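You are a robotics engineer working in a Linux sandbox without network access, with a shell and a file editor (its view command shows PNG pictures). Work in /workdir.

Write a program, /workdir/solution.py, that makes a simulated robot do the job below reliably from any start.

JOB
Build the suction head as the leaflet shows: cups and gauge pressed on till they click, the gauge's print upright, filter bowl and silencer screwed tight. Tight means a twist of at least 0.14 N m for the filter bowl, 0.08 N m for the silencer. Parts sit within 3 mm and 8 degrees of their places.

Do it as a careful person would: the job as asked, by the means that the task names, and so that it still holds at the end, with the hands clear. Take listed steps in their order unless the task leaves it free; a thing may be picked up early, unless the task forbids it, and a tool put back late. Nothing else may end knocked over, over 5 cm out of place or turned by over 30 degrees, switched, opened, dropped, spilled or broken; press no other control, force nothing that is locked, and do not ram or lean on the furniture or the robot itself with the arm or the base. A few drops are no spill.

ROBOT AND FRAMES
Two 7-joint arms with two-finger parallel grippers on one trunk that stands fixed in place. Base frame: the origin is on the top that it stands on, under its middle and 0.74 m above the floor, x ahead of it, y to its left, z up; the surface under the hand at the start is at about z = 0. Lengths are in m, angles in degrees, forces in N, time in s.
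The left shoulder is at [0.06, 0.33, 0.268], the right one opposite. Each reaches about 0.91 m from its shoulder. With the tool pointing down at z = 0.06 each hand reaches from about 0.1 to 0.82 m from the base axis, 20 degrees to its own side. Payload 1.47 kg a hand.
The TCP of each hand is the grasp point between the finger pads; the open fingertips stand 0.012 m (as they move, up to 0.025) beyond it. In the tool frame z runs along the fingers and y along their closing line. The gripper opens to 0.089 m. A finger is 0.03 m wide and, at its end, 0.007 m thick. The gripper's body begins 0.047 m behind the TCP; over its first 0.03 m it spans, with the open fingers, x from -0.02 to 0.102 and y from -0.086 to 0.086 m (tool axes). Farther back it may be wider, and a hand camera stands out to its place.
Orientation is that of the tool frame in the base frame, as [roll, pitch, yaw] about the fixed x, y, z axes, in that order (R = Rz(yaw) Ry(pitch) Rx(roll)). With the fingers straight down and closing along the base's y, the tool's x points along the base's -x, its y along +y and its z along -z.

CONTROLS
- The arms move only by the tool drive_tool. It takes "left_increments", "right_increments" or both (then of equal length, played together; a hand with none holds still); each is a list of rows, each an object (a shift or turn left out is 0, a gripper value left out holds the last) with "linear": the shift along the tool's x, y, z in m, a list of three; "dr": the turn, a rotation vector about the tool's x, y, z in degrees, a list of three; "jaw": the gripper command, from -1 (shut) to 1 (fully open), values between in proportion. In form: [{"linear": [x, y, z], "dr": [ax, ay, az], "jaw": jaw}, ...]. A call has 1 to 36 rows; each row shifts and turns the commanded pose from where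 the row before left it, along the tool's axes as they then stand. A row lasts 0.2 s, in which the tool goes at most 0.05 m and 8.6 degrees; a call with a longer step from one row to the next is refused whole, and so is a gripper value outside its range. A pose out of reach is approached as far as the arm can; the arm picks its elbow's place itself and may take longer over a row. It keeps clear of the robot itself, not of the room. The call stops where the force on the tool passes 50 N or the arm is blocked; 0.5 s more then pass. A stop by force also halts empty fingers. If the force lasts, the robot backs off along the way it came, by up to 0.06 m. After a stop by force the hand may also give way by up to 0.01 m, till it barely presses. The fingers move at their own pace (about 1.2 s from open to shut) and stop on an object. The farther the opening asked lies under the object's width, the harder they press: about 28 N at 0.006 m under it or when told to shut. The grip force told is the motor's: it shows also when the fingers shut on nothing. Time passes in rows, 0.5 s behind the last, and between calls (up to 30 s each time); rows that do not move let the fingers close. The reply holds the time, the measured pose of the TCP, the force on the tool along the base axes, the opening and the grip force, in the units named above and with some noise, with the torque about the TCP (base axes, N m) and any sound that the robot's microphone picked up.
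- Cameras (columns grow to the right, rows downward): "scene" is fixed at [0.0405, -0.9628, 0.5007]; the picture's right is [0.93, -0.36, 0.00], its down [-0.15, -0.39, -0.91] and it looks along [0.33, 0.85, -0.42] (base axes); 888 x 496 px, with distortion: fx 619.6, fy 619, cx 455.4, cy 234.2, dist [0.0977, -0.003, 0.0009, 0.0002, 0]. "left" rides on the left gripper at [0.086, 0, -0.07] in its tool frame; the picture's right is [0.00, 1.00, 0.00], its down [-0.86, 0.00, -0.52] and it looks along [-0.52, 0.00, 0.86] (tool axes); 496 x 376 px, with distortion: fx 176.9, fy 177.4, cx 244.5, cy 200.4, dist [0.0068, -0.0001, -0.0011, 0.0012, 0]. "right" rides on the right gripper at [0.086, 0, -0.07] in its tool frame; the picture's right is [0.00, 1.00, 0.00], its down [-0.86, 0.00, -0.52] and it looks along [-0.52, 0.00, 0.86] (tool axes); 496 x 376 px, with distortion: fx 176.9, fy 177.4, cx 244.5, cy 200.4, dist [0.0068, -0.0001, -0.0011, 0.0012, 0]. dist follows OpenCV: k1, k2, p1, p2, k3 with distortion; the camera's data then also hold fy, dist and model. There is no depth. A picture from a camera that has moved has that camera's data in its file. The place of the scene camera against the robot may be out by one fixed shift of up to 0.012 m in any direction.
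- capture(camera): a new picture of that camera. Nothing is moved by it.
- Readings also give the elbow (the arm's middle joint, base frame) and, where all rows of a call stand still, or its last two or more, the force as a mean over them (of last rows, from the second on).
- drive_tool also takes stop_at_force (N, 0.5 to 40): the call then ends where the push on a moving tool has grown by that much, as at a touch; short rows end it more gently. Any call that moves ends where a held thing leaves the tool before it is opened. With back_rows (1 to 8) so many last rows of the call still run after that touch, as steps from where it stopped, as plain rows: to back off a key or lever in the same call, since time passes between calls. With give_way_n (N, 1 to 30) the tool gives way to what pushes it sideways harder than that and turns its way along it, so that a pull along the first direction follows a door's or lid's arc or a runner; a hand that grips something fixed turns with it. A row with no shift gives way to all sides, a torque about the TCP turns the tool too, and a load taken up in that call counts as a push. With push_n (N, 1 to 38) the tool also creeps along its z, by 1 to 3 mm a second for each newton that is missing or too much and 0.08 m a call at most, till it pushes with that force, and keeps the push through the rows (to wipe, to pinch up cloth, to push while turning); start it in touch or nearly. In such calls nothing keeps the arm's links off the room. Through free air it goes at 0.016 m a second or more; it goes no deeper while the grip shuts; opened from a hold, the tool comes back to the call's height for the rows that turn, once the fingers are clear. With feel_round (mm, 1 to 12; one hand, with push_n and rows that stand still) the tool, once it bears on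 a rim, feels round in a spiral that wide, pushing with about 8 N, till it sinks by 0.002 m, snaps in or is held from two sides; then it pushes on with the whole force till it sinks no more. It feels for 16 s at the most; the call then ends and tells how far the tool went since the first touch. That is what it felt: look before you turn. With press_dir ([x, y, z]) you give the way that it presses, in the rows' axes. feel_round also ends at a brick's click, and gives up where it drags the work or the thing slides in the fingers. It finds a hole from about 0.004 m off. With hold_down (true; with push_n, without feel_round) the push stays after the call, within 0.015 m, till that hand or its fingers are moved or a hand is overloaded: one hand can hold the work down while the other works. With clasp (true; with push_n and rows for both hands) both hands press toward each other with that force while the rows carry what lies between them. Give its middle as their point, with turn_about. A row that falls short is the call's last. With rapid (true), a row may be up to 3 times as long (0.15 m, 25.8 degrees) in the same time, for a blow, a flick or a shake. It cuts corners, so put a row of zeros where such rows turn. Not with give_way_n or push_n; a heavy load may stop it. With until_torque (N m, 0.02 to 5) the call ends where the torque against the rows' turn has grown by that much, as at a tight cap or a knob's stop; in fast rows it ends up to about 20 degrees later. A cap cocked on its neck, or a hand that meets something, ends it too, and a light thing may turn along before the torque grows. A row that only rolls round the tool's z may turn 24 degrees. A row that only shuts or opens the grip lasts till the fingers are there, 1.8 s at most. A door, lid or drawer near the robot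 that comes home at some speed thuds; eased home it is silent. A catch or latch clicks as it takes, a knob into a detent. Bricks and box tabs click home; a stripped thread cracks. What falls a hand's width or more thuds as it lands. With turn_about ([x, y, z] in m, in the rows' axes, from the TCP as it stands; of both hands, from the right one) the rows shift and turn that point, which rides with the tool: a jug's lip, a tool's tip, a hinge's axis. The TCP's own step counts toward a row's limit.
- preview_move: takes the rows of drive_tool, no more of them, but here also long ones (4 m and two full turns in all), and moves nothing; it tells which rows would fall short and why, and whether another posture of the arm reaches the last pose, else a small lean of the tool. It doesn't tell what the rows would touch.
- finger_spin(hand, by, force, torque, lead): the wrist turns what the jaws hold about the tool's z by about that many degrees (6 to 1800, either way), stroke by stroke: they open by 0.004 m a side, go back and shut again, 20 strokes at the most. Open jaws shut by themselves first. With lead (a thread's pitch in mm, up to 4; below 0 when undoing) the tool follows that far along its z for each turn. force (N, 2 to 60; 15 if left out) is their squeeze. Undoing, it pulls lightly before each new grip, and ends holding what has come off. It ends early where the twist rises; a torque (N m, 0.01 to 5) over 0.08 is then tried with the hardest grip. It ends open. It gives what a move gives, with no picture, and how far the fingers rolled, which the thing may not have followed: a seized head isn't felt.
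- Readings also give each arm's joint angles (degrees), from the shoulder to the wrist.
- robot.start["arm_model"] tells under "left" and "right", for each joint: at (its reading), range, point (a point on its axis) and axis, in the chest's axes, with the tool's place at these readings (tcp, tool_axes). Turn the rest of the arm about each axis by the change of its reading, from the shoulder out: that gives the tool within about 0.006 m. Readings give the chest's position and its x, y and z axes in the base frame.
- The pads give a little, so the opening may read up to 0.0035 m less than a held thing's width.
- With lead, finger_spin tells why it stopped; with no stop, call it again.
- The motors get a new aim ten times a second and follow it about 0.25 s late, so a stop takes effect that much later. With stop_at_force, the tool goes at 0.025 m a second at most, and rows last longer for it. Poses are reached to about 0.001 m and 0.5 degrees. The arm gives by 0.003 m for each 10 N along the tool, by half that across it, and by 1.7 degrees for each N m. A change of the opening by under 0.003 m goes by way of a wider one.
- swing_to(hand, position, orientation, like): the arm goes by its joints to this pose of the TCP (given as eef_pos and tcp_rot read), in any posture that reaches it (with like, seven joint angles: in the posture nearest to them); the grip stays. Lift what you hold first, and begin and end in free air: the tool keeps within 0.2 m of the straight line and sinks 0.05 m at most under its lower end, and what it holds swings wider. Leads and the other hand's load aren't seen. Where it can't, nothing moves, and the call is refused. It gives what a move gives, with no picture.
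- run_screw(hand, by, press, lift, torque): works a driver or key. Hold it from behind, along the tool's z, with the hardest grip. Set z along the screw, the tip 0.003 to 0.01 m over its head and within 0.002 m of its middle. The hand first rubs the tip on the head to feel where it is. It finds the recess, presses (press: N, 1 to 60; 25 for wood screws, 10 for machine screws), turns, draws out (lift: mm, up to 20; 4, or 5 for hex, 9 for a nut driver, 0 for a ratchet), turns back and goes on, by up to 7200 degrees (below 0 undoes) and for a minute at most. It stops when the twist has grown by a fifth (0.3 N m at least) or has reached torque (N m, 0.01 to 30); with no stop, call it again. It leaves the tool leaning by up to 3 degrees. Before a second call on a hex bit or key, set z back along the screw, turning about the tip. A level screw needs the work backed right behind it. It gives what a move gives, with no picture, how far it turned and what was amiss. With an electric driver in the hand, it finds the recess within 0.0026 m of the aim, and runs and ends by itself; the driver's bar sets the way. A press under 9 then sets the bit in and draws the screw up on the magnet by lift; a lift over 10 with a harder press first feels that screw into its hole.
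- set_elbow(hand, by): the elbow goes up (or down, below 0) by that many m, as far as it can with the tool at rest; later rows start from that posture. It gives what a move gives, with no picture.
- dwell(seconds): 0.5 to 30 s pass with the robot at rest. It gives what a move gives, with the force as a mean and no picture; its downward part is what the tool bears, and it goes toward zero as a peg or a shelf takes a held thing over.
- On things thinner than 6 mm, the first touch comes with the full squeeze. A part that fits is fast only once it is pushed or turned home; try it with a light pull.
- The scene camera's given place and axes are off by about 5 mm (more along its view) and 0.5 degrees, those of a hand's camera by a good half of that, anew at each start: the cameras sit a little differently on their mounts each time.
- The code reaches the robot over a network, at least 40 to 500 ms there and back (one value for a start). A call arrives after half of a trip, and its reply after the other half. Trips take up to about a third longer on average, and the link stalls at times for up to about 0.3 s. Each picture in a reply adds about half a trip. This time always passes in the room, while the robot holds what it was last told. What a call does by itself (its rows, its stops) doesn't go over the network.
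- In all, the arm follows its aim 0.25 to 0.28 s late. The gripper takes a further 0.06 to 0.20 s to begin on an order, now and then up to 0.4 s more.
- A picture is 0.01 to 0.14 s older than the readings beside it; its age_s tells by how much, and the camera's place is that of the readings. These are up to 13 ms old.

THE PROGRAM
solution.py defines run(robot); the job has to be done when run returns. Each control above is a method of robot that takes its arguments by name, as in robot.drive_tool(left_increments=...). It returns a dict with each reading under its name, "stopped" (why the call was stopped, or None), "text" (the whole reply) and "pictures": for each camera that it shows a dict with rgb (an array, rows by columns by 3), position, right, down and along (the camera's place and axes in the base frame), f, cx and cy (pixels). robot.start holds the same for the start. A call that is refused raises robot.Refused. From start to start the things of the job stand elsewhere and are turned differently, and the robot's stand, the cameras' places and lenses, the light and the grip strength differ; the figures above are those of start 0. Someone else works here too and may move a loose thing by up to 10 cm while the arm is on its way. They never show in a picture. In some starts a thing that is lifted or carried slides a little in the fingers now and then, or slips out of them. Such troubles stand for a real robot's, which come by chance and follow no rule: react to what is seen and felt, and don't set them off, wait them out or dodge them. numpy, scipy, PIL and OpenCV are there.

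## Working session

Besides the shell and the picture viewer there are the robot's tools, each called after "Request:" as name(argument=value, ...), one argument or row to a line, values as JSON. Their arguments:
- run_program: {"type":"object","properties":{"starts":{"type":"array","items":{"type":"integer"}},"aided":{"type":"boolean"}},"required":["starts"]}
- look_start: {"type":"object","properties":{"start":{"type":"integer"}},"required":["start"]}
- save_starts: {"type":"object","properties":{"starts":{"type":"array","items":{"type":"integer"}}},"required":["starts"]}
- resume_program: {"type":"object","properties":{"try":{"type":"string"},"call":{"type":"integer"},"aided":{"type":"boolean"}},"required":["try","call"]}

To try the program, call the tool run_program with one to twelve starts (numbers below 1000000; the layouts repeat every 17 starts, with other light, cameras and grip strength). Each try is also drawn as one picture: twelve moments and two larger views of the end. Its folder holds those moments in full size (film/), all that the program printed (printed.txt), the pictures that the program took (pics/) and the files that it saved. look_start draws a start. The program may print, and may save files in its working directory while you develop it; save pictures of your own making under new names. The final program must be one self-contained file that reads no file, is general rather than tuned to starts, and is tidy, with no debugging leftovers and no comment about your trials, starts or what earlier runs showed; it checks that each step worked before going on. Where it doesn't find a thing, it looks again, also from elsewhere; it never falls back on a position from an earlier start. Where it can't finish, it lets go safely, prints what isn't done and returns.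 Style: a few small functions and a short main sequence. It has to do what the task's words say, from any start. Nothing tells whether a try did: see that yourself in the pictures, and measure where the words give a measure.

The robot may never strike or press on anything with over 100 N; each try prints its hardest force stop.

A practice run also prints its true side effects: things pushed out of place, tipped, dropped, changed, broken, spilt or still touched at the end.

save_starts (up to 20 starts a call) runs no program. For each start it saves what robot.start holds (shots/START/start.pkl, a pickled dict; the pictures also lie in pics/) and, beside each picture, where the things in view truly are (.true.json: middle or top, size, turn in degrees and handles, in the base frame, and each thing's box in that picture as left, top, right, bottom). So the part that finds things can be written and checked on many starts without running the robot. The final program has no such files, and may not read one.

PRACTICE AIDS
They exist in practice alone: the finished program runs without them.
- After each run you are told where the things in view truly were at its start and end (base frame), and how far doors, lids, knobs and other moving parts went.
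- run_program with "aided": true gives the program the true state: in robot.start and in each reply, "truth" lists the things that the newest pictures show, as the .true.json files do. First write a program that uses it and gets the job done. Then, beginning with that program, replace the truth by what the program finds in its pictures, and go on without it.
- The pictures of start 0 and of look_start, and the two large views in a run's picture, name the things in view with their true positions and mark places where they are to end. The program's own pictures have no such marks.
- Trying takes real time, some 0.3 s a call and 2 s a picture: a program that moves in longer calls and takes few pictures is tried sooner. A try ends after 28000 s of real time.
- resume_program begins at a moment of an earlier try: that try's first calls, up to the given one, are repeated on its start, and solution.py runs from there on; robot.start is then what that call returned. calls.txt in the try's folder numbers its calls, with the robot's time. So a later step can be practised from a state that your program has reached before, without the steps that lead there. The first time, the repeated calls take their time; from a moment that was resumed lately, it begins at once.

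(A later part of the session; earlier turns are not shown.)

```bash
cd /workdir; ls -la src dev; cat dev/build.sh; wc -l src/*; cat src/a_geometry* src/b_camera* src/c_outline*
```

```text
dev:
total 568568
drwxr-xr-x  2 agent agent      4096 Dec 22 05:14 .
drwxr-xr-x 10 agent agent      4096 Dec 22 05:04 ..
-rw-r--r--  1 agent agent      2229 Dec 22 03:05 base.py
-rw-r--r--  1 agent agent       116 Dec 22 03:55 build.sh
-rw-r--r--  1 agent agent      1296 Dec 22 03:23 c1.py
-rw-r--r--  1 agent agent      2580 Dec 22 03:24 c2.py
-rw-r--r--  1 agent agent      1416 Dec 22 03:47 col.py
-rw-r--r--  1 agent agent 349561120 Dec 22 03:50 det.pkl
-rw-r--r--  1 agent agent      2124 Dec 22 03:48 det.py
-rw-r--r--  1 agent agent      1518 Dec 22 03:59 det2.py
-rw-r--r--  1 agent agent      1093 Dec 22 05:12 det3.py
-rw-r--r--  1 agent agent       817 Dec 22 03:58 dial.py
-rw-r--r--  1 agent agent      1350 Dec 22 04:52 drop.py
-rw-r--r--  1 agent agent      1015 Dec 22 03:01 ex1.py
-rw-r--r--  1 agent agent      1718 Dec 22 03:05 ex2.py
-rw-r--r--  1 agent agent      3151 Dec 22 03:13 ex3.py
-rw-r--r--  1 agent agent      1755 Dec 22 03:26 ex4.py
-rw-r--r--  1 agent agent       727 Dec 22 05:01 f1.py
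-rw-r--r--  1 agent agent      1543 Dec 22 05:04 f2.py
-rw-r--r--  1 agent agent      2443 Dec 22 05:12 f3.py
-rw-r--r--  1 agent agent      1476 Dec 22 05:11 f4.py
-rw-r--r--  1 agent agent       701 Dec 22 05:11 f5.py
-rw-r--r--  1 agent agent  77288168 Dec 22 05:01 fallen.pkl
-rw-r--r--  1 agent agent       503 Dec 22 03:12 geo.pkl
-rw-r--r--  1 agent agent      2360 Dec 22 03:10 geo0.py
-rw-r--r--  1 agent agent      5311 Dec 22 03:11 geo1.py
-rw-r--r--  1 agent agent      1956 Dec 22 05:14 h1.py
-rw-r--r--  1 agent agent       548 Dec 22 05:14 h2.py
-rw-r--r--  1 agent agent      1361 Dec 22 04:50 holds.py
-rw-r--r--  1 agent agent       690 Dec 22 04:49 jumps.py
-rw-r--r--  1 agent agent       869 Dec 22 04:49 jumps2.py
-rw-r--r--  1 agent agent      1308 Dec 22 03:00 layouts.py
-rw-r--r--  1 agent agent       592 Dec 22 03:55 load.py
-rw-r--r--  1 agent agent      2010 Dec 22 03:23 p1_camera.py
-rw-r--r--  1 agent agent       867 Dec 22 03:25 plates0.pkl
-rw-r--r--  1 agent agent       910 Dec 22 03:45 prep.py
-rw-r--r--  1 agent agent      1303 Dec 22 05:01 prep2.py
-rw-r--r--  1 agent agent      2303 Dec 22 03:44 prof.py
-rw-r--r--  1 agent agent      1578 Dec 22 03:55 recorder.py
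-rw-r--r--  1 agent agent      1097 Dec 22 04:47 show.py
-rw-r--r--  1 agent agent 155162613 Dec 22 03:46 survey.pkl
-rw-r--r--  1 agent agent       892 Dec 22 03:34 t1.py
-rw-r--r--  1 agent agent       957 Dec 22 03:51 t2.py
-rw-r--r--  1 agent agent       633 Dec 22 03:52 t3.py
-rw-r--r--  1 agent agent       562 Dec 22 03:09 util.py
-rw-r--r--  1 agent agent       666 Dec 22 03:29 v1.py
-rw-r--r--  1 agent agent       704 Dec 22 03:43 v2.py
-rw-r--r--  1 agent agent       630 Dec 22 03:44 v3.py

src:
total 76
drwxr-xr-x  2 agent agent  4096 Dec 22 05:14 .
drwxr-xr-x 10 agent agent  4096 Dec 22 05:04 ..
-rw-r--r--  1 agent agent  2043 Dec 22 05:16 a_geometry.py
-rw-r--r--  1 agent agent  4138 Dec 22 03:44 b_camera.py
-rw-r--r--  1 agent agent  4090 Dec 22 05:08 c_outline.py
-rw-r--r--  1 agent agent  1429 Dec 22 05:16 d_plate.py
-rw-r--r--  1 agent agent  7029 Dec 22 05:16 e_arm.py
-rw-r--r--  1 agent agent  7604 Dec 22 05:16 g_parts.py
-rw-r--r--  1 agent agent  4414 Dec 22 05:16 h_table.py
-rw-r--r--  1 agent agent  5500 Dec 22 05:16 i_survey.py
-rw-r--r--  1 agent agent 14717 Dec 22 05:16 j_job.py
cd /workdir && cat src/[a-z]_*.py dev/recorder.py > solution.py && python -c "import solution" && wc -l solution.py
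   87 src/a_geometry.py
   91 src/b_camera.py
   73 src/c_outline.py
   34 src/d_plate.py
  156 src/e_arm.py
  137 src/g_parts.py
   71 src/h_table.py
  112 src/i_survey.py
  318 src/j_job.py
 1079 total
from contextlib import suppress
from functools import lru_cache
from itertools import product

import cv2
import numpy as np
from scipy.optimize import least_squares
from scipy.spatial.transform import Rotation

MM = 0.001
UP = np.array([0.0, 0.0, 1.0])
PLATE = np.array([146.5, 56.6, 34.5]) * MM      # half length, half width, height
LEAFLET_HALF_WIDTH, LEAFLET_SLOPE, LEAFLET_DEPTH = 0.21, np.radians(55), 0.2


class Trouble(Exception):
    """A step that didn't work and may be tried again."""


class Lost(Exception):
    """The job can't be taken further."""


# ---------------------------------------------------------------- geometry

def turn(vector):
    return Rotation.from_rotvec(vector).as_matrix()


def about_z(degrees):
    return turn([0, 0, np.radians(degrees)])


def about_y(degrees):
    return turn([0, np.radians(degrees), 0])


def length(v):
    return np.linalg.norm(v, axis=-1)


def unit(v):
    return v / np.maximum(length(v), 1e-12)[..., None]


def wrap(degrees):
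    return (degrees + 180) % 360 - 180


def ramp(x, low, high):
    return np.clip((x - low) / (high - low), 0, 1)


def grid(*ranges):
    return np.stack(np.meshgrid(*ranges, indexing="ij"), -1)


class Frame:
    def __init__(self, origin, axes=np.eye(3)):
        self.origin, self.axes = np.array(origin, float), axes

    def out(self, points):
        return points @ self.axes.T + self.origin

    def into(self, points):
        return (points - self.origin) @ self.axes

    def carry(self, frame):
        return Frame(self.out(frame.origin), self.axes @ frame.axes)

    def regard(self, frame):
        return Frame(self.into(frame.origin), self.axes.T @ frame.axes)


def on_table(x, y, yaw=0.0):
    return Frame([x, y, 0], about_z(yaw))


def tool_frame(pose):
    """A hand's pose is x, y, z, yaw and lean; with no lean the fingers point straight down."""
    return Frame(pose[:3], about_z(pose[3]) @ about_y(180 - pose[4]))


def heading(direction):
    return np.degrees(np.arctan2(direction[..., 1], direction[..., 0]))


# ---------------------------------------------------------------- pictures

FINGER_ROW = 226                                # below this row the fingers may hide things


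class View:
    """A hand camera's picture. `error` is the camera's shift and turn on its mount."""

    def __init__(self, picture, error):
        self.rgb, self.error = picture["rgb"].astype(np.float32), error
        self.focal, self.centre = np.array([picture["f"], picture["fy"]]), np.array([picture["cx"], picture["cy"]])
        self.dist = picture["dist"]
        axes = np.column_stack([picture["right"], picture["down"], picture["along"]])
        self.given = Frame(picture["position"], Rotation.from_matrix(axes).as_matrix())
        self.tint = tint_against_wood(self.rgb)

    @property
    def eye(self):
        return self.given.out(self.error[:3])

    def project(self, points):
        seen = (points - self.eye) @ (self.given.axes @ turn(self.error[3:]))
        x, y = np.moveaxis(np.clip(seen[..., :2] / np.maximum(seen[..., 2:], 1e-4), -3, 3), -1, 0)
        k1, k2, p1, p2, k3 = self.dist
        r2 = x * x + y * y
        radial = 1 + r2 * (k1 + r2 * (k2 + r2 * k3))
        bent = [x * radial + 2 * p1 * x * y + p2 * (r2 + 2 * x * x), y * radial + 2 * p2 * x * y + p1 * (r2 + 2 * y * y)]
        return np.stack(bent, -1) * self.focal + self.centre


def tint_against_wood(rgb):
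    """Per pixel: log red/green, log green/blue and log brightness, less those of the table's wood nearby."""
    log = np.log(cv2.GaussianBlur(rgb, (0, 0), 0.5) + 8)
    tint = np.dstack([log[..., 0] - log[..., 1], log[..., 1] - log[..., 2], log.mean(2)])
    lit = tint[:FINGER_ROW:2, ::2].reshape(-1, 3)
    lit = lit[lit[:, 2] >= np.percentile(lit[:, 2], 15)]
    warmth = lit[:, 0] + lit[:, 1]
    tint -= np.median(lit[abs(warmth - np.percentile(warmth, 85)) < 0.08], 0)
    wood = woodiness(tint)
    tint[..., 2] -= cv2.blur(wood * tint[..., 2], (61, 61)) / (cv2.blur(wood, (61, 61)) + 0.02)
    return tint


def woodiness(tint):
    return ramp(length(tint[..., :2]), 0.14, 0.07) * ramp(tint[..., 2], -0.9, -0.6)


def sample(image, pixels, smooth=cv2.INTER_LINEAR):
    """The image's values at these pixels; zero outside it."""
    rows = pixels.astype(np.float32).reshape(-1, pixels.shape[-2], 2)
    return cv2.remap(image, rows, None, smooth).reshape(pixels.shape[:-1] + image.shape[2:])


def greyness(tint):
    return ramp(-tint[..., 0] - tint[..., 1], 0.12, 0.26)


def best_match(views, level, template, yaws):
    """Score, x, y and yaw of the best place for a template of (grey, dark) weights at this height."""
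    step = 0.004
    spots = grid(np.arange(0, 0.9, step), np.arange(-0.7, 0.7, step), [level])[:, :, 0]
    looks = [np.dstack([2 * greyness(v.tint) - 1, ramp(-v.tint[..., 2], 0.3, 0.7), np.ones_like(v.tint[..., 0])]) for v in views]
    seen = sum(sample(look[:FINGER_ROW], view.project(spots)) for look, view in zip(looks, views))
    seen = seen / np.maximum(seen[..., 2:], 1)
    around, best = grid(*[np.arange(-62, 63) * step] * 2), (-np.inf,)
    for yaw in yaws:
        weights = template(*np.moveaxis(around @ about_z(yaw)[:2, :2], -1, 0))
        score = sum(cv2.filter2D(seen[..., k], -1, w, borderType=cv2.BORDER_CONSTANT) for k, w in enumerate(weights))
        at = np.unravel_index(score.argmax(), score.shape)
        best = max(best, (score[at], *spots[at][:2], yaw))
    return best


def share(mask):
    return mask / mask.sum()


def plate_template(u, v):
    outside = np.maximum(abs(u) - PLATE[0], abs(v) - PLATE[1])
    boss = np.hypot(u - 0.082, v - 0.028) < 0.016
    return share(outside < 0) - share(abs(outside - 0.014) < 0.01), 0.5 * share(boss)


def leaflet_template(u, v):
    """The leaflet's foot edge and its two corners; the frame's origin is the middle of that edge."""
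    beside, behind = abs(u) - LEAFLET_HALF_WIDTH, abs(v - 0.012) < 0.012
    edge = share(behind & (beside < 0)) - share((abs(v + 0.012) < 0.012) & (beside < 0))
    corners = share(behind & (abs(beside + 0.015) < 0.015)) - share(behind & (abs(beside - 0.015) < 0.015))
    return [0.75 * edge + 0.25 * corners]


# ---------------------------------------------------------------- fitting outlines to pictures

def hidden(profile, points, eye):
    """Which points a solid of revolution hides from the eye; all in the solid's frame."""
    ray = points[:, None] + unit(eye - points)[:, None] * np.arange(0.0005, 0.06, 0.001)[:, None]
    radius = np.interp(ray[..., 2], profile[:, 1], profile[:, 0], 0, 0)
    return (length(ray[..., :2]) < radius - 5e-5).any(1)


def ring(radius, height, angles):
    return np.stack(np.broadcast_arrays(radius * np.cos(angles), radius * np.sin(angles), height), -1)


def line(a, b, count):
    return a + (b - a) * np.arange(0.5, count)[:, None] / count, np.tile(unit(b - a), (count, 1))


def outline(profile, eye):
    """Points and tangents of the rims and flanks that the eye sees of a solid of revolution."""
    angles = np.arange(24) * np.pi / 12
    pieces = [(ring(r, z, angles), ring(1, 0, angles + np.pi / 2)) for r, z in profile]
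    for (r0, z0), (r1, z1) in zip(profile, profile[1:]):
        graze = (r0 + (r1 - r0) * (eye[2] - z0) / max(z1 - z0, 1e-6)) / length(eye[:2])
        if z1 - z0 > 0.003 and abs(graze) < 1:
            for angle in np.arctan2(eye[1], eye[0]) + np.arccos(graze) * np.array([-1, 1]):
                pieces.append(line(ring(r0, z0, angle), ring(r1, z1, angle), int((z1 - z0) / 0.003) + 1))
    points, tangents = map(np.vstack, zip(*pieces))
    seen = ~hidden(profile, points, eye)
    return points[seen], tangents[seen]


def nearest_edges(view, points, tangents, reach):
    """For each outline point: the edge within `reach` pixels across it, that direction, and the edge's weight."""
    pixels = view.project(points)
    across = unit(view.project(points + tangents * 1e-4) - pixels)[:, ::-1] * [1, -1]
    steps = np.arange(-reach - 1, reach + 1.01, 0.25)
    strip = sample(view.rgb, pixels[:, None] + across[:, None] * steps[:, None], cv2.INTER_CUBIC)
    slope = cv2.GaussianBlur(length(strip[:, 4:] - strip[:, :-4]), (5, 1), 1)
    before, peak, after, steps = slope[:, :-2], slope[:, 1:-1], slope[:, 2:], steps[3:-3]
    worth = peak * (peak >= np.maximum(before, after)) * np.exp(-0.5 * (steps / reach) ** 2)
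    best = np.arange(len(pixels)), worth.argmax(1)
    shift = steps[best[1]] + 0.125 * (before - after)[best] / np.minimum((before - 2 * peak + after)[best], -1e-6)
    inside = ((pixels > 4) & (pixels < np.array(view.rgb.shape[1::-1]) - 5)).all(1)
    weight = ramp(peak[best] / np.sqrt(abs(strip).mean((1, 2)) + 10), 0.4, 1.8) * inside * (worth[best] > 0)
    return pixels + across * np.clip(shift, -reach, reach)[:, None], across, weight


def fit_outline(views, shape, place, values, reaches, slack=np.inf):
    """Adjust `values` until the outline `shape(eye)`, put in the frame `place(values)`, lies on the pictures' edges.

    `slack` tells how far each value may be expected to stray. Also returns the share of the outline that is found.
    """
    first = values = np.array(values, float)
    for reach in reaches:
        frame, matches = place(values), []
        for view in views:
            points, tangents = shape(frame.into(view.eye))
            matches.append((view, points, *nearest_edges(view, frame.out(points), tangents @ frame.axes.T, reach)))

        def gaps(trial):
            moved = place(trial)
            return np.concatenate([((view.project(moved.out(points)) - edges) * across).sum(1)
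                                   for view, points, edges, across, _ in matches])

        weights = np.concatenate([match[-1] for match in matches])
        values = least_squares(lambda trial: np.append(gaps(trial) * weights, (trial - first) / slack), values,
                               loss="cauchy", f_scale=reach / 4, x_scale="jac", max_nfev=5).x
    edges = np.vstack([match[2] for match in matches])
    sides = (heading(edges - (edges.min(0) + edges.max(0)) / 2) // 45 % 8).astype(int)
    found = np.bincount(sides, np.sqrt(weights) * np.exp(-gaps(values) ** 2), 8) / np.maximum(np.bincount(sides, None, 8), 1)
    return values, np.mean(np.sqrt(found)) ** 2
```

```bash
cd /workdir; cat src/d_plate* src/e_arm*
```

```text
def stem(top):
    return [(5.8, 34.5), (5.8, top - 10), (3.6, top - 10), (3.6, top)]


STUDS = [((u, v), stem(81 if u != -55 else 67)) for u in (-122, -55, 12) for v in (35, -35)] + [
    ((70, -35), [(4.8, 34.5), (4.8, 44.7)]), ((128, -32), [(4.6, 34.5), (4.6, 43.8)]),
    ((82, 28), [(16.8, 34.5), (16.8, 43), (5, 43), (5, 53)])]


def plate_outline(eye):
    corners = PLATE * [[1, 1, 1], [-1, 1, 1], [-1, -1, 1], [1, -1, 1]]
    pieces = [line(a, b, 40) for a, b in zip(corners, np.roll(corners, 1, 0))]
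    for spot, profile in STUDS:
        foot = np.append(spot, 0) * MM
        points, tangents = outline(np.array(profile) * MM, eye - foot)
        pieces.append((points + foot, tangents))
    return map(np.vstack, zip(*pieces))


def calibrate(arms, views, guess):
    """Fit the plate's place and the mounting of both hand cameras to pictures of the bare plate."""
    def place(values):
        for arm, error in zip(arms, values[3:].reshape(2, 6)):
            arm.camera_error[:] = error
        return on_table(*values[:3])

    slack = [0.1, 0.1, 30] + 2 * ([0.004] * 3 + [0.01] * 3)
    values, found = fit_outline(views, plate_outline, place, [*guess.origin[:2], heading(guess.axes[:, 0]), *np.zeros(12)], (8, 6, 4, 3, 2, 1.5, 1.25), slack)
    note("calibrated", values[:3], values[3:] * 1000, found)
    if found < 0.25:
        raise Lost("the plate doesn't look as it should")
    return place(values)


# ---------------------------------------------------------------- the arms

OPEN = 0.089
CARRY = 0.175                                   # height of the hand on its ways
BACK = 0.075                                    # from this far behind a grasp the camera sees the part best
BASE_BERTH = 0.22                               # ways keep this far from the arm's own base


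class Arm:
    def __init__(self, robot, side):
        self.robot, self.side, self.reply, self.heard = robot, side, robot.start, ""
        model = robot.start["arm_model"][side]
        self.shoulder = np.array(model["point"][0][:2])
        self.wrist_sense = np.sign(model["axis"][6][2] * -model["tool_axes"][2][2])
        self.camera_error, self.parked, self.other = np.zeros(6), False, None
        self.held = None                        # the part between the fingers, in the tool frame
        self.tried = []                         # the poses tried for the present step

    def read(self, name):
        return np.array(self.reply[f"{self.side}_{name}"])

    def frame(self):
        return Frame(self.read("eef_pos"), Rotation.from_euler("xyz", self.read("tcp_rot"), degrees=True).as_matrix())

    def distance(self, points):
        return length(points[..., :2] - self.shoulder)

    def bearing(self, points):
        return heading(points[..., :2] - self.shoulder)

    def twist(self, poses):
        """The yaw against the bearing from the shoulder; the wrist can turn it from about 0 to 360."""
        return poses[..., 3] - self.bearing(poses)

    def pose(self):
        tool = self.frame()
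        yaw, lean = np.degrees(np.arctan2([-tool.axes[0, 1], -tool.axes[2, 0]], [tool.axes[1, 1], -tool.axes[2, 2]]))
        wound = self.bearing(tool.origin) + 180 + self.wrist_sense * self.read("joint angles")[6]
        return np.array([*tool.origin, wound + wrap(yaw - wound), lean])

    def rows(self, poses, step=0.048, swing=8.4):
        rows, here = [], self.frame()
        for there in map(tool_frame, poses):
            shift, spin = here.into(there.origin), Rotation.from_matrix(here.axes.T @ there.axes).as_rotvec()
            count = int(max(length(shift) / step, np.degrees(length(spin)) / swing)) + 1
            rows += [{"linear": (shift / count @ turn(spin * k / count)).tolist(), "dr": np.degrees(spin / count).tolist()}
                     for k in range(count)]
            here = there
        return rows

    def drive(self, rows, **options):
        """Play the rows; returns why they were stopped, if they were."""
        for k in range(0, len(rows), 36):
            self.reply = self.robot.drive_tool(**{f"{self.side}_increments": rows[k:k + 36]}, **options)
            self.heard += str(self.reply.get("heard", ""))
            if self.held and (self.read("width") < 0.012 or "left the tool" in self.reply["text"]):
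                self.held = None
                raise Trouble("the part slipped out of the fingers")
            if self.reply["stopped"]:
                return self.reply["stopped"]

    def reaches(self, poses):
        try:
            preview = self.robot.preview_move(**{f"{self.side}_increments": self.rows(poses, 9, 999)})
        except self.robot.Refused:
            return False
        return "every row is in reach" in preview["text"]

    def move(self, *poses, **options):
        return self.drive(self.rows(poses), **options)

    def settle(self, pose, within):
        """Go to a pose nearby and correct the small error with which a move ends."""
        for _ in range(4):
            self.move(pose)
            if length(self.pose()[:2] - pose[:2]) < within:
                break

    def withdraw(self):
        back = backed(self.pose(), BACK)
        self.move(back, np.maximum(back, [-np.inf, -np.inf, CARRY, -np.inf, -np.inf]))

    def lower(self, depth, force):
        return self.drive([{"linear": (self.frame().axes[2] * -depth / 4).tolist()}] * 4, stop_at_force=force)

    def push(self, force, **options):
        self.drive([{}] * 5, push_n=force, **options)

    def grip(self, opening):
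        self.held = None
        self.drive([{"jaw": float(min(2 * opening / OPEN - 1, 1))}])

    def spin(self, **options):
        self.held, self.reply = None, self.robot.finger_spin(hand=self.side, **options)
        return self.reply

    def look(self):
        return View(self.robot.capture(camera=self.side)["pictures"][self.side], self.camera_error)


def backed(pose, distance):
    return np.array([*tool_frame(pose).out(-UP * distance), *pose[3:]])


@lru_cache
def hand_points(opening):
    """Points on the fingers, the gripper's body, the camera and the wrist, in the tool frame."""
    tip = np.sqrt(0.055 ** 2 - (opening / 2 - 0.009) ** 2) - 0.030
    x, y, back = grid(np.linspace(-0.015, 0.015, 7), np.linspace(0, 1, 4), np.arange(0, 0.071, 0.005)).reshape(-1, 3).T
    finger = np.column_stack([x, opening / 2 + y * np.interp(back, [0, 0.025, 0.04, 0.055], [0.007, 0.012, 0.02, 0.04]), tip - back])
    blocks = [grid(np.linspace(*x, 7), np.linspace(-y, y, 8), z).reshape(-1, 3) for x, y, z in (
        ((-0.02, 0.02), 0.06, [-0.047]), ((0.02, 0.102), 0.04, [-0.047]),
        ((-0.04, 0.11), 0.05, [-0.077, -0.1, -0.12]), ((-0.05, 0.05), 0.05, [-0.145, -0.17, -0.2, -0.25]))]
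    return np.vstack([finger, finger * [1, -1, 1], *blocks])


def route(arm, table, goal):
    """Poses that lead round the front of the arm's base, over what is in the way and down to the goal."""
    start = arm.pose()
    twists = arm.twist(start), arm.twist(goal)
    count = min(int(max(length(goal[:2] - start[:2]) / 0.04, np.ptp(twists) / 7, *abs(goal - start)[3:] / 7)) + 2, 28)
    way = np.linspace(start, goal, count)
    berth = BASE_BERTH ** 2 - (way[:, 1] - arm.shoulder[1]) ** 2
    way[:, 0] = np.maximum(way[:, 0], np.where(berth > 0, arm.shoulder[0] + np.sqrt(abs(berth)), -1))
    way[:, 3] = arm.bearing(way) + np.linspace(*twists, count)
    way = np.vstack([way, goal])
    way[:, 2] = np.maximum(way[:, 2], CARRY)
    for pose in way:
        while table.clearance(tool_frame(pose).out(hand_points(OPEN))) < 0.015:
            pose[2] += 0.02
            if pose[2] > 0.4:
                return None
    return [*way, goal]


def travel(arm, table, goal, *then):
    """Go to the goal if the way there is free and in reach, and so are the poses `then`."""
    if arm.pose()[2] < CARRY - 0.02:
        arm.withdraw()
    way = route(arm, table, goal)
    if way is None or not arm.reaches([*way, *then]):
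        return False
    arm.parked = False
    arm.move(*way)
    return length(arm.pose()[:3] - goal[:3]) < 0.02


def park(arm, table):
    """Take the hand out to its own side, out of the other arm's way."""
    twist = np.clip(arm.twist(arm.pose()), 60, 300)
    for bearing in np.sign(arm.shoulder[1]) * np.array([75, 95, 55]):
        if not arm.parked:
            spot = arm.shoulder + ring(0.38, 0, np.radians(bearing))[:2]
            arm.parked = travel(arm, table, np.array([*spot, 0.3, bearing + twist, 0]))
```

```bash
cd /workdir; cat src/g_parts* src/h_table*
```

```text
# ---------------------------------------------------------------- the parts

# A paint's tint against wood: on a face that stands, and on one that looks up.
WHITE = (-0.07, -0.12, -0.25), (-0.16, -0.24, 0.5)
BLACK = (-0.02, -0.07, -1.1), (-0.14, -0.25, -0.62)
RED = (0.7, 0.0, -1.0), (0.78, -0.11, -0.5)
BLUE = (-0.5, -0.66, -1.0), (-0.63, -0.74, -0.32)
YELLOW = (0.01, 0.26, -0.4), (-0.07, 0.17, 0.33)
GLASS = (-0.16, -0.2, -0.45), (-0.23, -0.28, 0.0)
GREY = (-0.07, -0.15, -0.55), (-0.19, -0.31, 0.0)
BRASS = (0.09, 0.25, -0.63), (0.05, 0.45, -0.1)


class Kind:
    """A solid of revolution: radius and height (mm) from the foot up, and the paint between each two of them.

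    It is gripped at the height `pinch`, can rest at `tilts` when it has fallen, and counts as seen if it fits by `sure`.
    """

    def __init__(self, name, pinch, tilts, sure, paints, profile):
        self.name, self.pinch, self.tilts, self.sure = name, UP * pinch * MM, tilts, sure
        self.paints, self.profile = np.array(paints), np.array(profile) * MM
        self.radius, self.height = self.profile.max(0)


SHORT_SLEEVE = Kind("short sleeve", 19, [90], 0.38, [WHITE] * 3, [(6.4, 0), (10.8, 0), (10.8, 23.2), (6.4, 23.2)])
LONG_SLEEVE = Kind("long sleeve", 28, [90], 0.38, [BLACK] * 3, [(6.4, 0), (10.8, 0), (10.8, 37.1), (6.4, 37.1)])
ELEMENT = Kind("filter element", 26, [90], 0.3, [YELLOW] * 3, [(6.4, 0), (11.7, 0), (11.7, 33.3), (6.4, 33.3)])
SMALL_CUP = Kind("small cup", 18, [80, 180], 0.25, [RED] * 6,
                 [(4.3, 0), (10.8, 0), (10.8, 13.5), (12.8, 17.8), (9.5, 22.5), (14.8, 29.7), (0, 29.7)])
LARGE_CUP = Kind("large cup", 18, [71, 180], 0.25, [BLUE] * 6,
                 [(4.3, 0), (10.8, 0), (10.8, 13.5), (16.3, 17.6), (10.7, 22.5), (18.9, 29.7), (0, 29.7)])
BOWL = Kind("filter bowl", 44, [90, 180], 0.28, [BLACK, BLACK, GLASS, GLASS],
            [(17.5, 0), (22.2, 0), (22, 13), (20.3, 52), (0, 52)])
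SILENCER = Kind("silencer", 36, [90, 180], 0.3, [BRASS, BRASS, GREY, GREY],
                [(5.3, 0), (11, 0), (11, 9), (11, 44.5), (0, 44.5)])
GAUGE = Kind("gauge", 22, [55, 90, 180], 0.28, [BRASS, BRASS, BLACK, BLACK, WHITE],
             [(5.4, 0), (10, 0), (10, 14.2), (19.6, 14.2), (18.2, 30.2), (0, 30.2)])


def likeness(tint, paint):
    hue = length((tint - paint)[..., :2]) / (0.06 + 0.15 * length(paint[..., :2]) + 0.08 * ramp(paint[..., 2], -0.5, -1))
    brightness = (np.maximum(tint[..., 2], -1.1) - paint[..., 2]) / 0.38
    return np.exp(-0.5 * (hue ** 2 + brightness ** 2))


def paint_match(view, kind, frame):
    """How well the picture shows this kind's paints where a part in this frame would be, from 0 to 1."""
    eye, angles, total = frame.into(view.eye), np.arange(48) * np.pi / 24, np.zeros(2)
    for low, high, (shaded, lit) in zip(kind.profile, kind.profile[1:], kind.paints):
        r, z = (low + (high - low) * np.resize([0.3, 0.5, 0.7], 48)[:, None]).T
        points, normals = ring(r, z, angles), ring(high[1] - low[1], low[0] - high[0], angles)
        area = r * np.maximum((normals * unit(eye - points)).sum(1), 0) * ~hidden(kind.profile, points, eye)
        paint = shaded + (lit - shaded) * np.maximum(unit(normals) @ frame.axes[2], 0)[:, None]
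        total += likeness(sample(view.tint, view.project(frame.out(points))), paint) @ area, area.sum()
    return total[0] / total[1]


def blobs(view, paints, height, core, halo, hole=0.0):
    """Places at this height where the picture shows these paints within the radius `core`, but not beyond `halo`."""
    step = 0.002
    spots = grid(*[np.arange(-0.3, 0.3, step)] * 2, [0])[:, :, 0] + [*view.eye[:2], height]
    like = np.max([likeness(view.tint, paint) for paint in np.unique(paints, axis=0)], 0).astype(np.float32)
    radius = length(grid(*[np.arange(-21, 22) * step] * 2))
    template = share((radius >= hole) & (radius < core)) - share(abs(radius - halo - 0.005) < 0.003)
    score = cv2.filter2D(sample(like, view.project(spots)), -1, template)
    return spots[(score > 0.15) & (score == cv2.dilate(score, np.ones((9, 9))))]


def well_seen(view, point):
    column, row = view.project(point)
    return 20 < column < view.rgb.shape[1] - 20 and 15 < row < FINGER_ROW - 8 and unit(view.eye - point)[2] > 0.5


# How far a fit may shift a part along x, y and z (m) and turn it about them (radians).
STANDING = np.array([0.005, 0.005, 0, 0, 0, 0])
LYING = np.array([0.005, 0.005, 0, 0, 0, 0.3])
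HELD = np.array([0.004, 0.001, 0.004, 0, 0.1, 0])


class Part:
    """A part and its frame: the origin is the middle of its foot, and z runs along its axis. A score over 1 means seen."""

    def __init__(self, kind, frame, score=0.0):
        self.kind, self.frame, self.score = kind, frame, score
        self.middle, self.axis = frame.out(UP * kind.height / 2), frame.axes[:, 2]
        self.lying = abs(self.axis[2]) < 0.9
        self.bottom, self.top = self.span(UP)

    def span(self, direction):
        """From where to where the part reaches along a direction."""
        (radii, heights), along = self.kind.profile.T, self.axis @ direction
        ends = self.frame.origin @ direction + heights * along + np.outer([-1, 1], radii) * np.sqrt(abs(1 - along ** 2))
        return ends.min(), ends.max()

    def refit(self, view, reaches=(3, 1.5), slack=None, axes=None):
        """This part, moved to where the picture shows it; unless told otherwise, it stays on what it rests on."""
        if slack is None:
            slack, axes = LYING if self.lying else STANDING, about_z(heading(self.axis))

        def place(values):
            shift, spin = (values @ np.eye(6)[slack > 0]).reshape(2, 3) @ axes.T
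            return Frame(self.middle + shift, turn(spin)).carry(Frame(self.frame.origin - self.middle, self.frame.axes))

        values, found = fit_outline([view], lambda eye: outline(self.kind.profile, eye), place,
                                    0 * slack[slack > 0], reaches, slack[slack > 0])
        frame = place(values)
        if self.kind is GAUGE:
            frame = frame.carry(on_table(0, 0, dial_yaw(view, frame)))
        return Part(self.kind, frame, found * paint_match(view, self.kind, frame) / self.kind.sure)

    def overlaps(self, other):
        return length(self.middle - other.middle) < 0.9 * (self.kind.radius + other.kind.radius)

    def is_gone(self, view):
        top = self.frame.out(ring(0.75 * self.kind.radius, self.kind.height - MM, np.arange(12) * np.pi / 6))
        return well_seen(view, self.middle) and woodiness(sample(view.tint, view.project(top))).mean() > 0.6


def resting(kind, eye, spot, level, yaw, tilt):
    """A part that rests at this level and whose middle the eye sees in the direction of the spot."""
    part = Part(kind, Frame(np.zeros(3), about_z(yaw) @ about_y(tilt)))
    middle = eye + (spot - eye) * (level + part.middle[2] - part.bottom - eye[2]) / (spot - eye)[2]
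    return Part(kind, Frame(middle - part.middle, part.frame.axes))


def dial_yaw(view, frame):
    """By how much the gauge's print (ticks, needle and word) is turned against this frame."""
    ticks = ring(15, 0, np.radians(np.arange(-35, 216, 25)))
    needle = ring(np.arange(4, 15), 0, np.radians(-35))
    word = np.linspace([-7, -9.3, 0], [7, -9.3, 0], 11)
    ink = np.vstack([ticks, ticks, word, needle]) * MM + UP * GAUGE.height
    turned = ink @ Rotation.from_rotvec(np.outer(np.radians(np.arange(360)), -UP)).as_matrix()
    tint = sample(view.tint, view.project(frame.out(turned)))
    return np.argmax(2 * tint[:, -len(needle):, 0].sum(1) - np.maximum(tint[..., 2], np.median(tint[..., 2]) - 0.4).sum(1))


# ---------------------------------------------------------------- what is known of the table

def box_gap(points, half_x, half_y, top):
    x, y, z = np.moveaxis(points, -1, 0)
    return np.max([abs(x) - half_x, abs(y) - half_y, 2 * (z - top)], 0)


def post_gap(points, posts):
    """Gaps to the nearest of some upright cylinders, each given as x, y, radius and top."""
    x, y, z = np.moveaxis(points[..., None], -2, 0)
    return np.maximum(np.hypot(x - posts[:, 0], y - posts[:, 1]) - posts[:, 2], 2 * (z - posts[:, 3])).min(-1)


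class Table:
    def __init__(self, plate, leaflet, arms):
        self.plate, self.leaflet, self.loose, self.mounted = plate, leaflet, [], []
        self.robot_posts = [[*arm.shoulder, 0.064, 0.3] for arm in arms] + [[0, 0, 0.05, 0.5]]
        self.wanted = [step.kind for step in STEPS]
        self.upset = None                       # the kind of which a part may have fallen

    def gaps(self, points, parts):
        """Gaps to the plate with its feet and studs, the leaflet, the wall behind that, the robot and these parts."""
        on_plate, (u, v, z) = self.plate.into(points), np.moveaxis(self.leaflet.into(points), -1, 0)
        feet = box_gap(abs(on_plate) - [0.1, 0, 0], 0.013, PLATE[1] + 0.026, 0.014)
        leaflet = np.max([abs(u) - LEAFLET_HALF_WIDTH, z * np.cos(LEAFLET_SLOPE) - v * np.sin(LEAFLET_SLOPE), z - 0.27], 0)
        studs = [[*self.plate.out(np.append(spot, 0) * MM)[:2], *np.max(profile, 0) * MM] for spot, profile in STUDS]
        posts = [[*(part.middle + part.axis * part.kind.height * along)[:2], part.kind.radius, part.top]
                 for part in parts for along in ((-0.3, 0, 0.3) if part.lying else (0,))]
        return np.min([box_gap(on_plate, *PLATE), feet, leaflet, LEAFLET_DEPTH - v,
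                       post_gap(points, np.array(studs + posts + self.robot_posts))], 0)

    def clearance(self, points, but=None):
        return self.gaps(points, [part for part in self.mounted + self.loose if part is not but]).min()

    def may_show(self, view, part):
        """Whether there is room for this part, and the picture would show it."""
        supported = part.bottom < 0.01 or box_gap(self.plate.into(part.middle), *PLATE[:2], 1) < 0
        room = self.gaps(part.middle * [1, 1, 0] + UP * (part.bottom + 0.008), self.mounted) > 0.004
        return (supported and room and well_seen(view, part.middle)
                and self.gaps(np.linspace(part.middle + UP * 0.008, view.eye, 60), self.mounted).min() > 0)

    def standing_parts(self, view, kind):
        (rim, _), (hole, _) = kind.profile[-2:]
        for top in blobs(view, kind.paints[-1, 1:], kind.height, rim - MM, kind.radius, hole):
            if self.may_show(view, part := Part(kind, on_table(*top[:2]))):
                yield part.refit(view)

    def fallen_parts(self, view, kind):
        """At each patch of this kind's paints, the resting pose that fits best."""
        paints = np.vstack([kind.paints[:, 1], kind.paints.mean(1)])
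        turns = [(yaw, tilt) for tilt in [0, *kind.tilts] for yaw in range(0, 360, 30 if tilt % 180 else 360)]
        for spot in blobs(view, paints, kind.radius, kind.radius, np.hypot(kind.radius, kind.height / 2)):
            guesses = [resting(kind, view.eye, spot, level, *turned) for level in (0, PLATE[2]) for turned in turns]
            guesses = [part for part in guesses if self.may_show(view, part) and paint_match(view, kind, part.frame) > 0.3]
            for part in sorted([part.refit(view, (8, 4, 2)) for part in guesses], key=lambda part: part.score)[-2:]:
                yield part.refit(view)

    def add(self, part):
        """List a part as loose, unless something that fits better was seen in its place."""
        rivals = [other for other in self.loose if other.overlaps(part)]
        if part.score > 1 and all(part.score > other.score for other in rivals):
            self.loose = [other for other in self.loose if other not in rivals] + [part]

    def notice(self, view):
        """Bring the list of loose parts up to date with a picture."""
        self.loose = [part for part in self.loose if not part.is_gone(view)]
        seen = [part for kind in set(self.wanted) for part in self.standing_parts(view, kind)]
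        for part in sorted([*seen, *self.fallen_parts(view, self.upset)] if self.upset else seen, key=lambda part: part.score):
            self.add(part)
```

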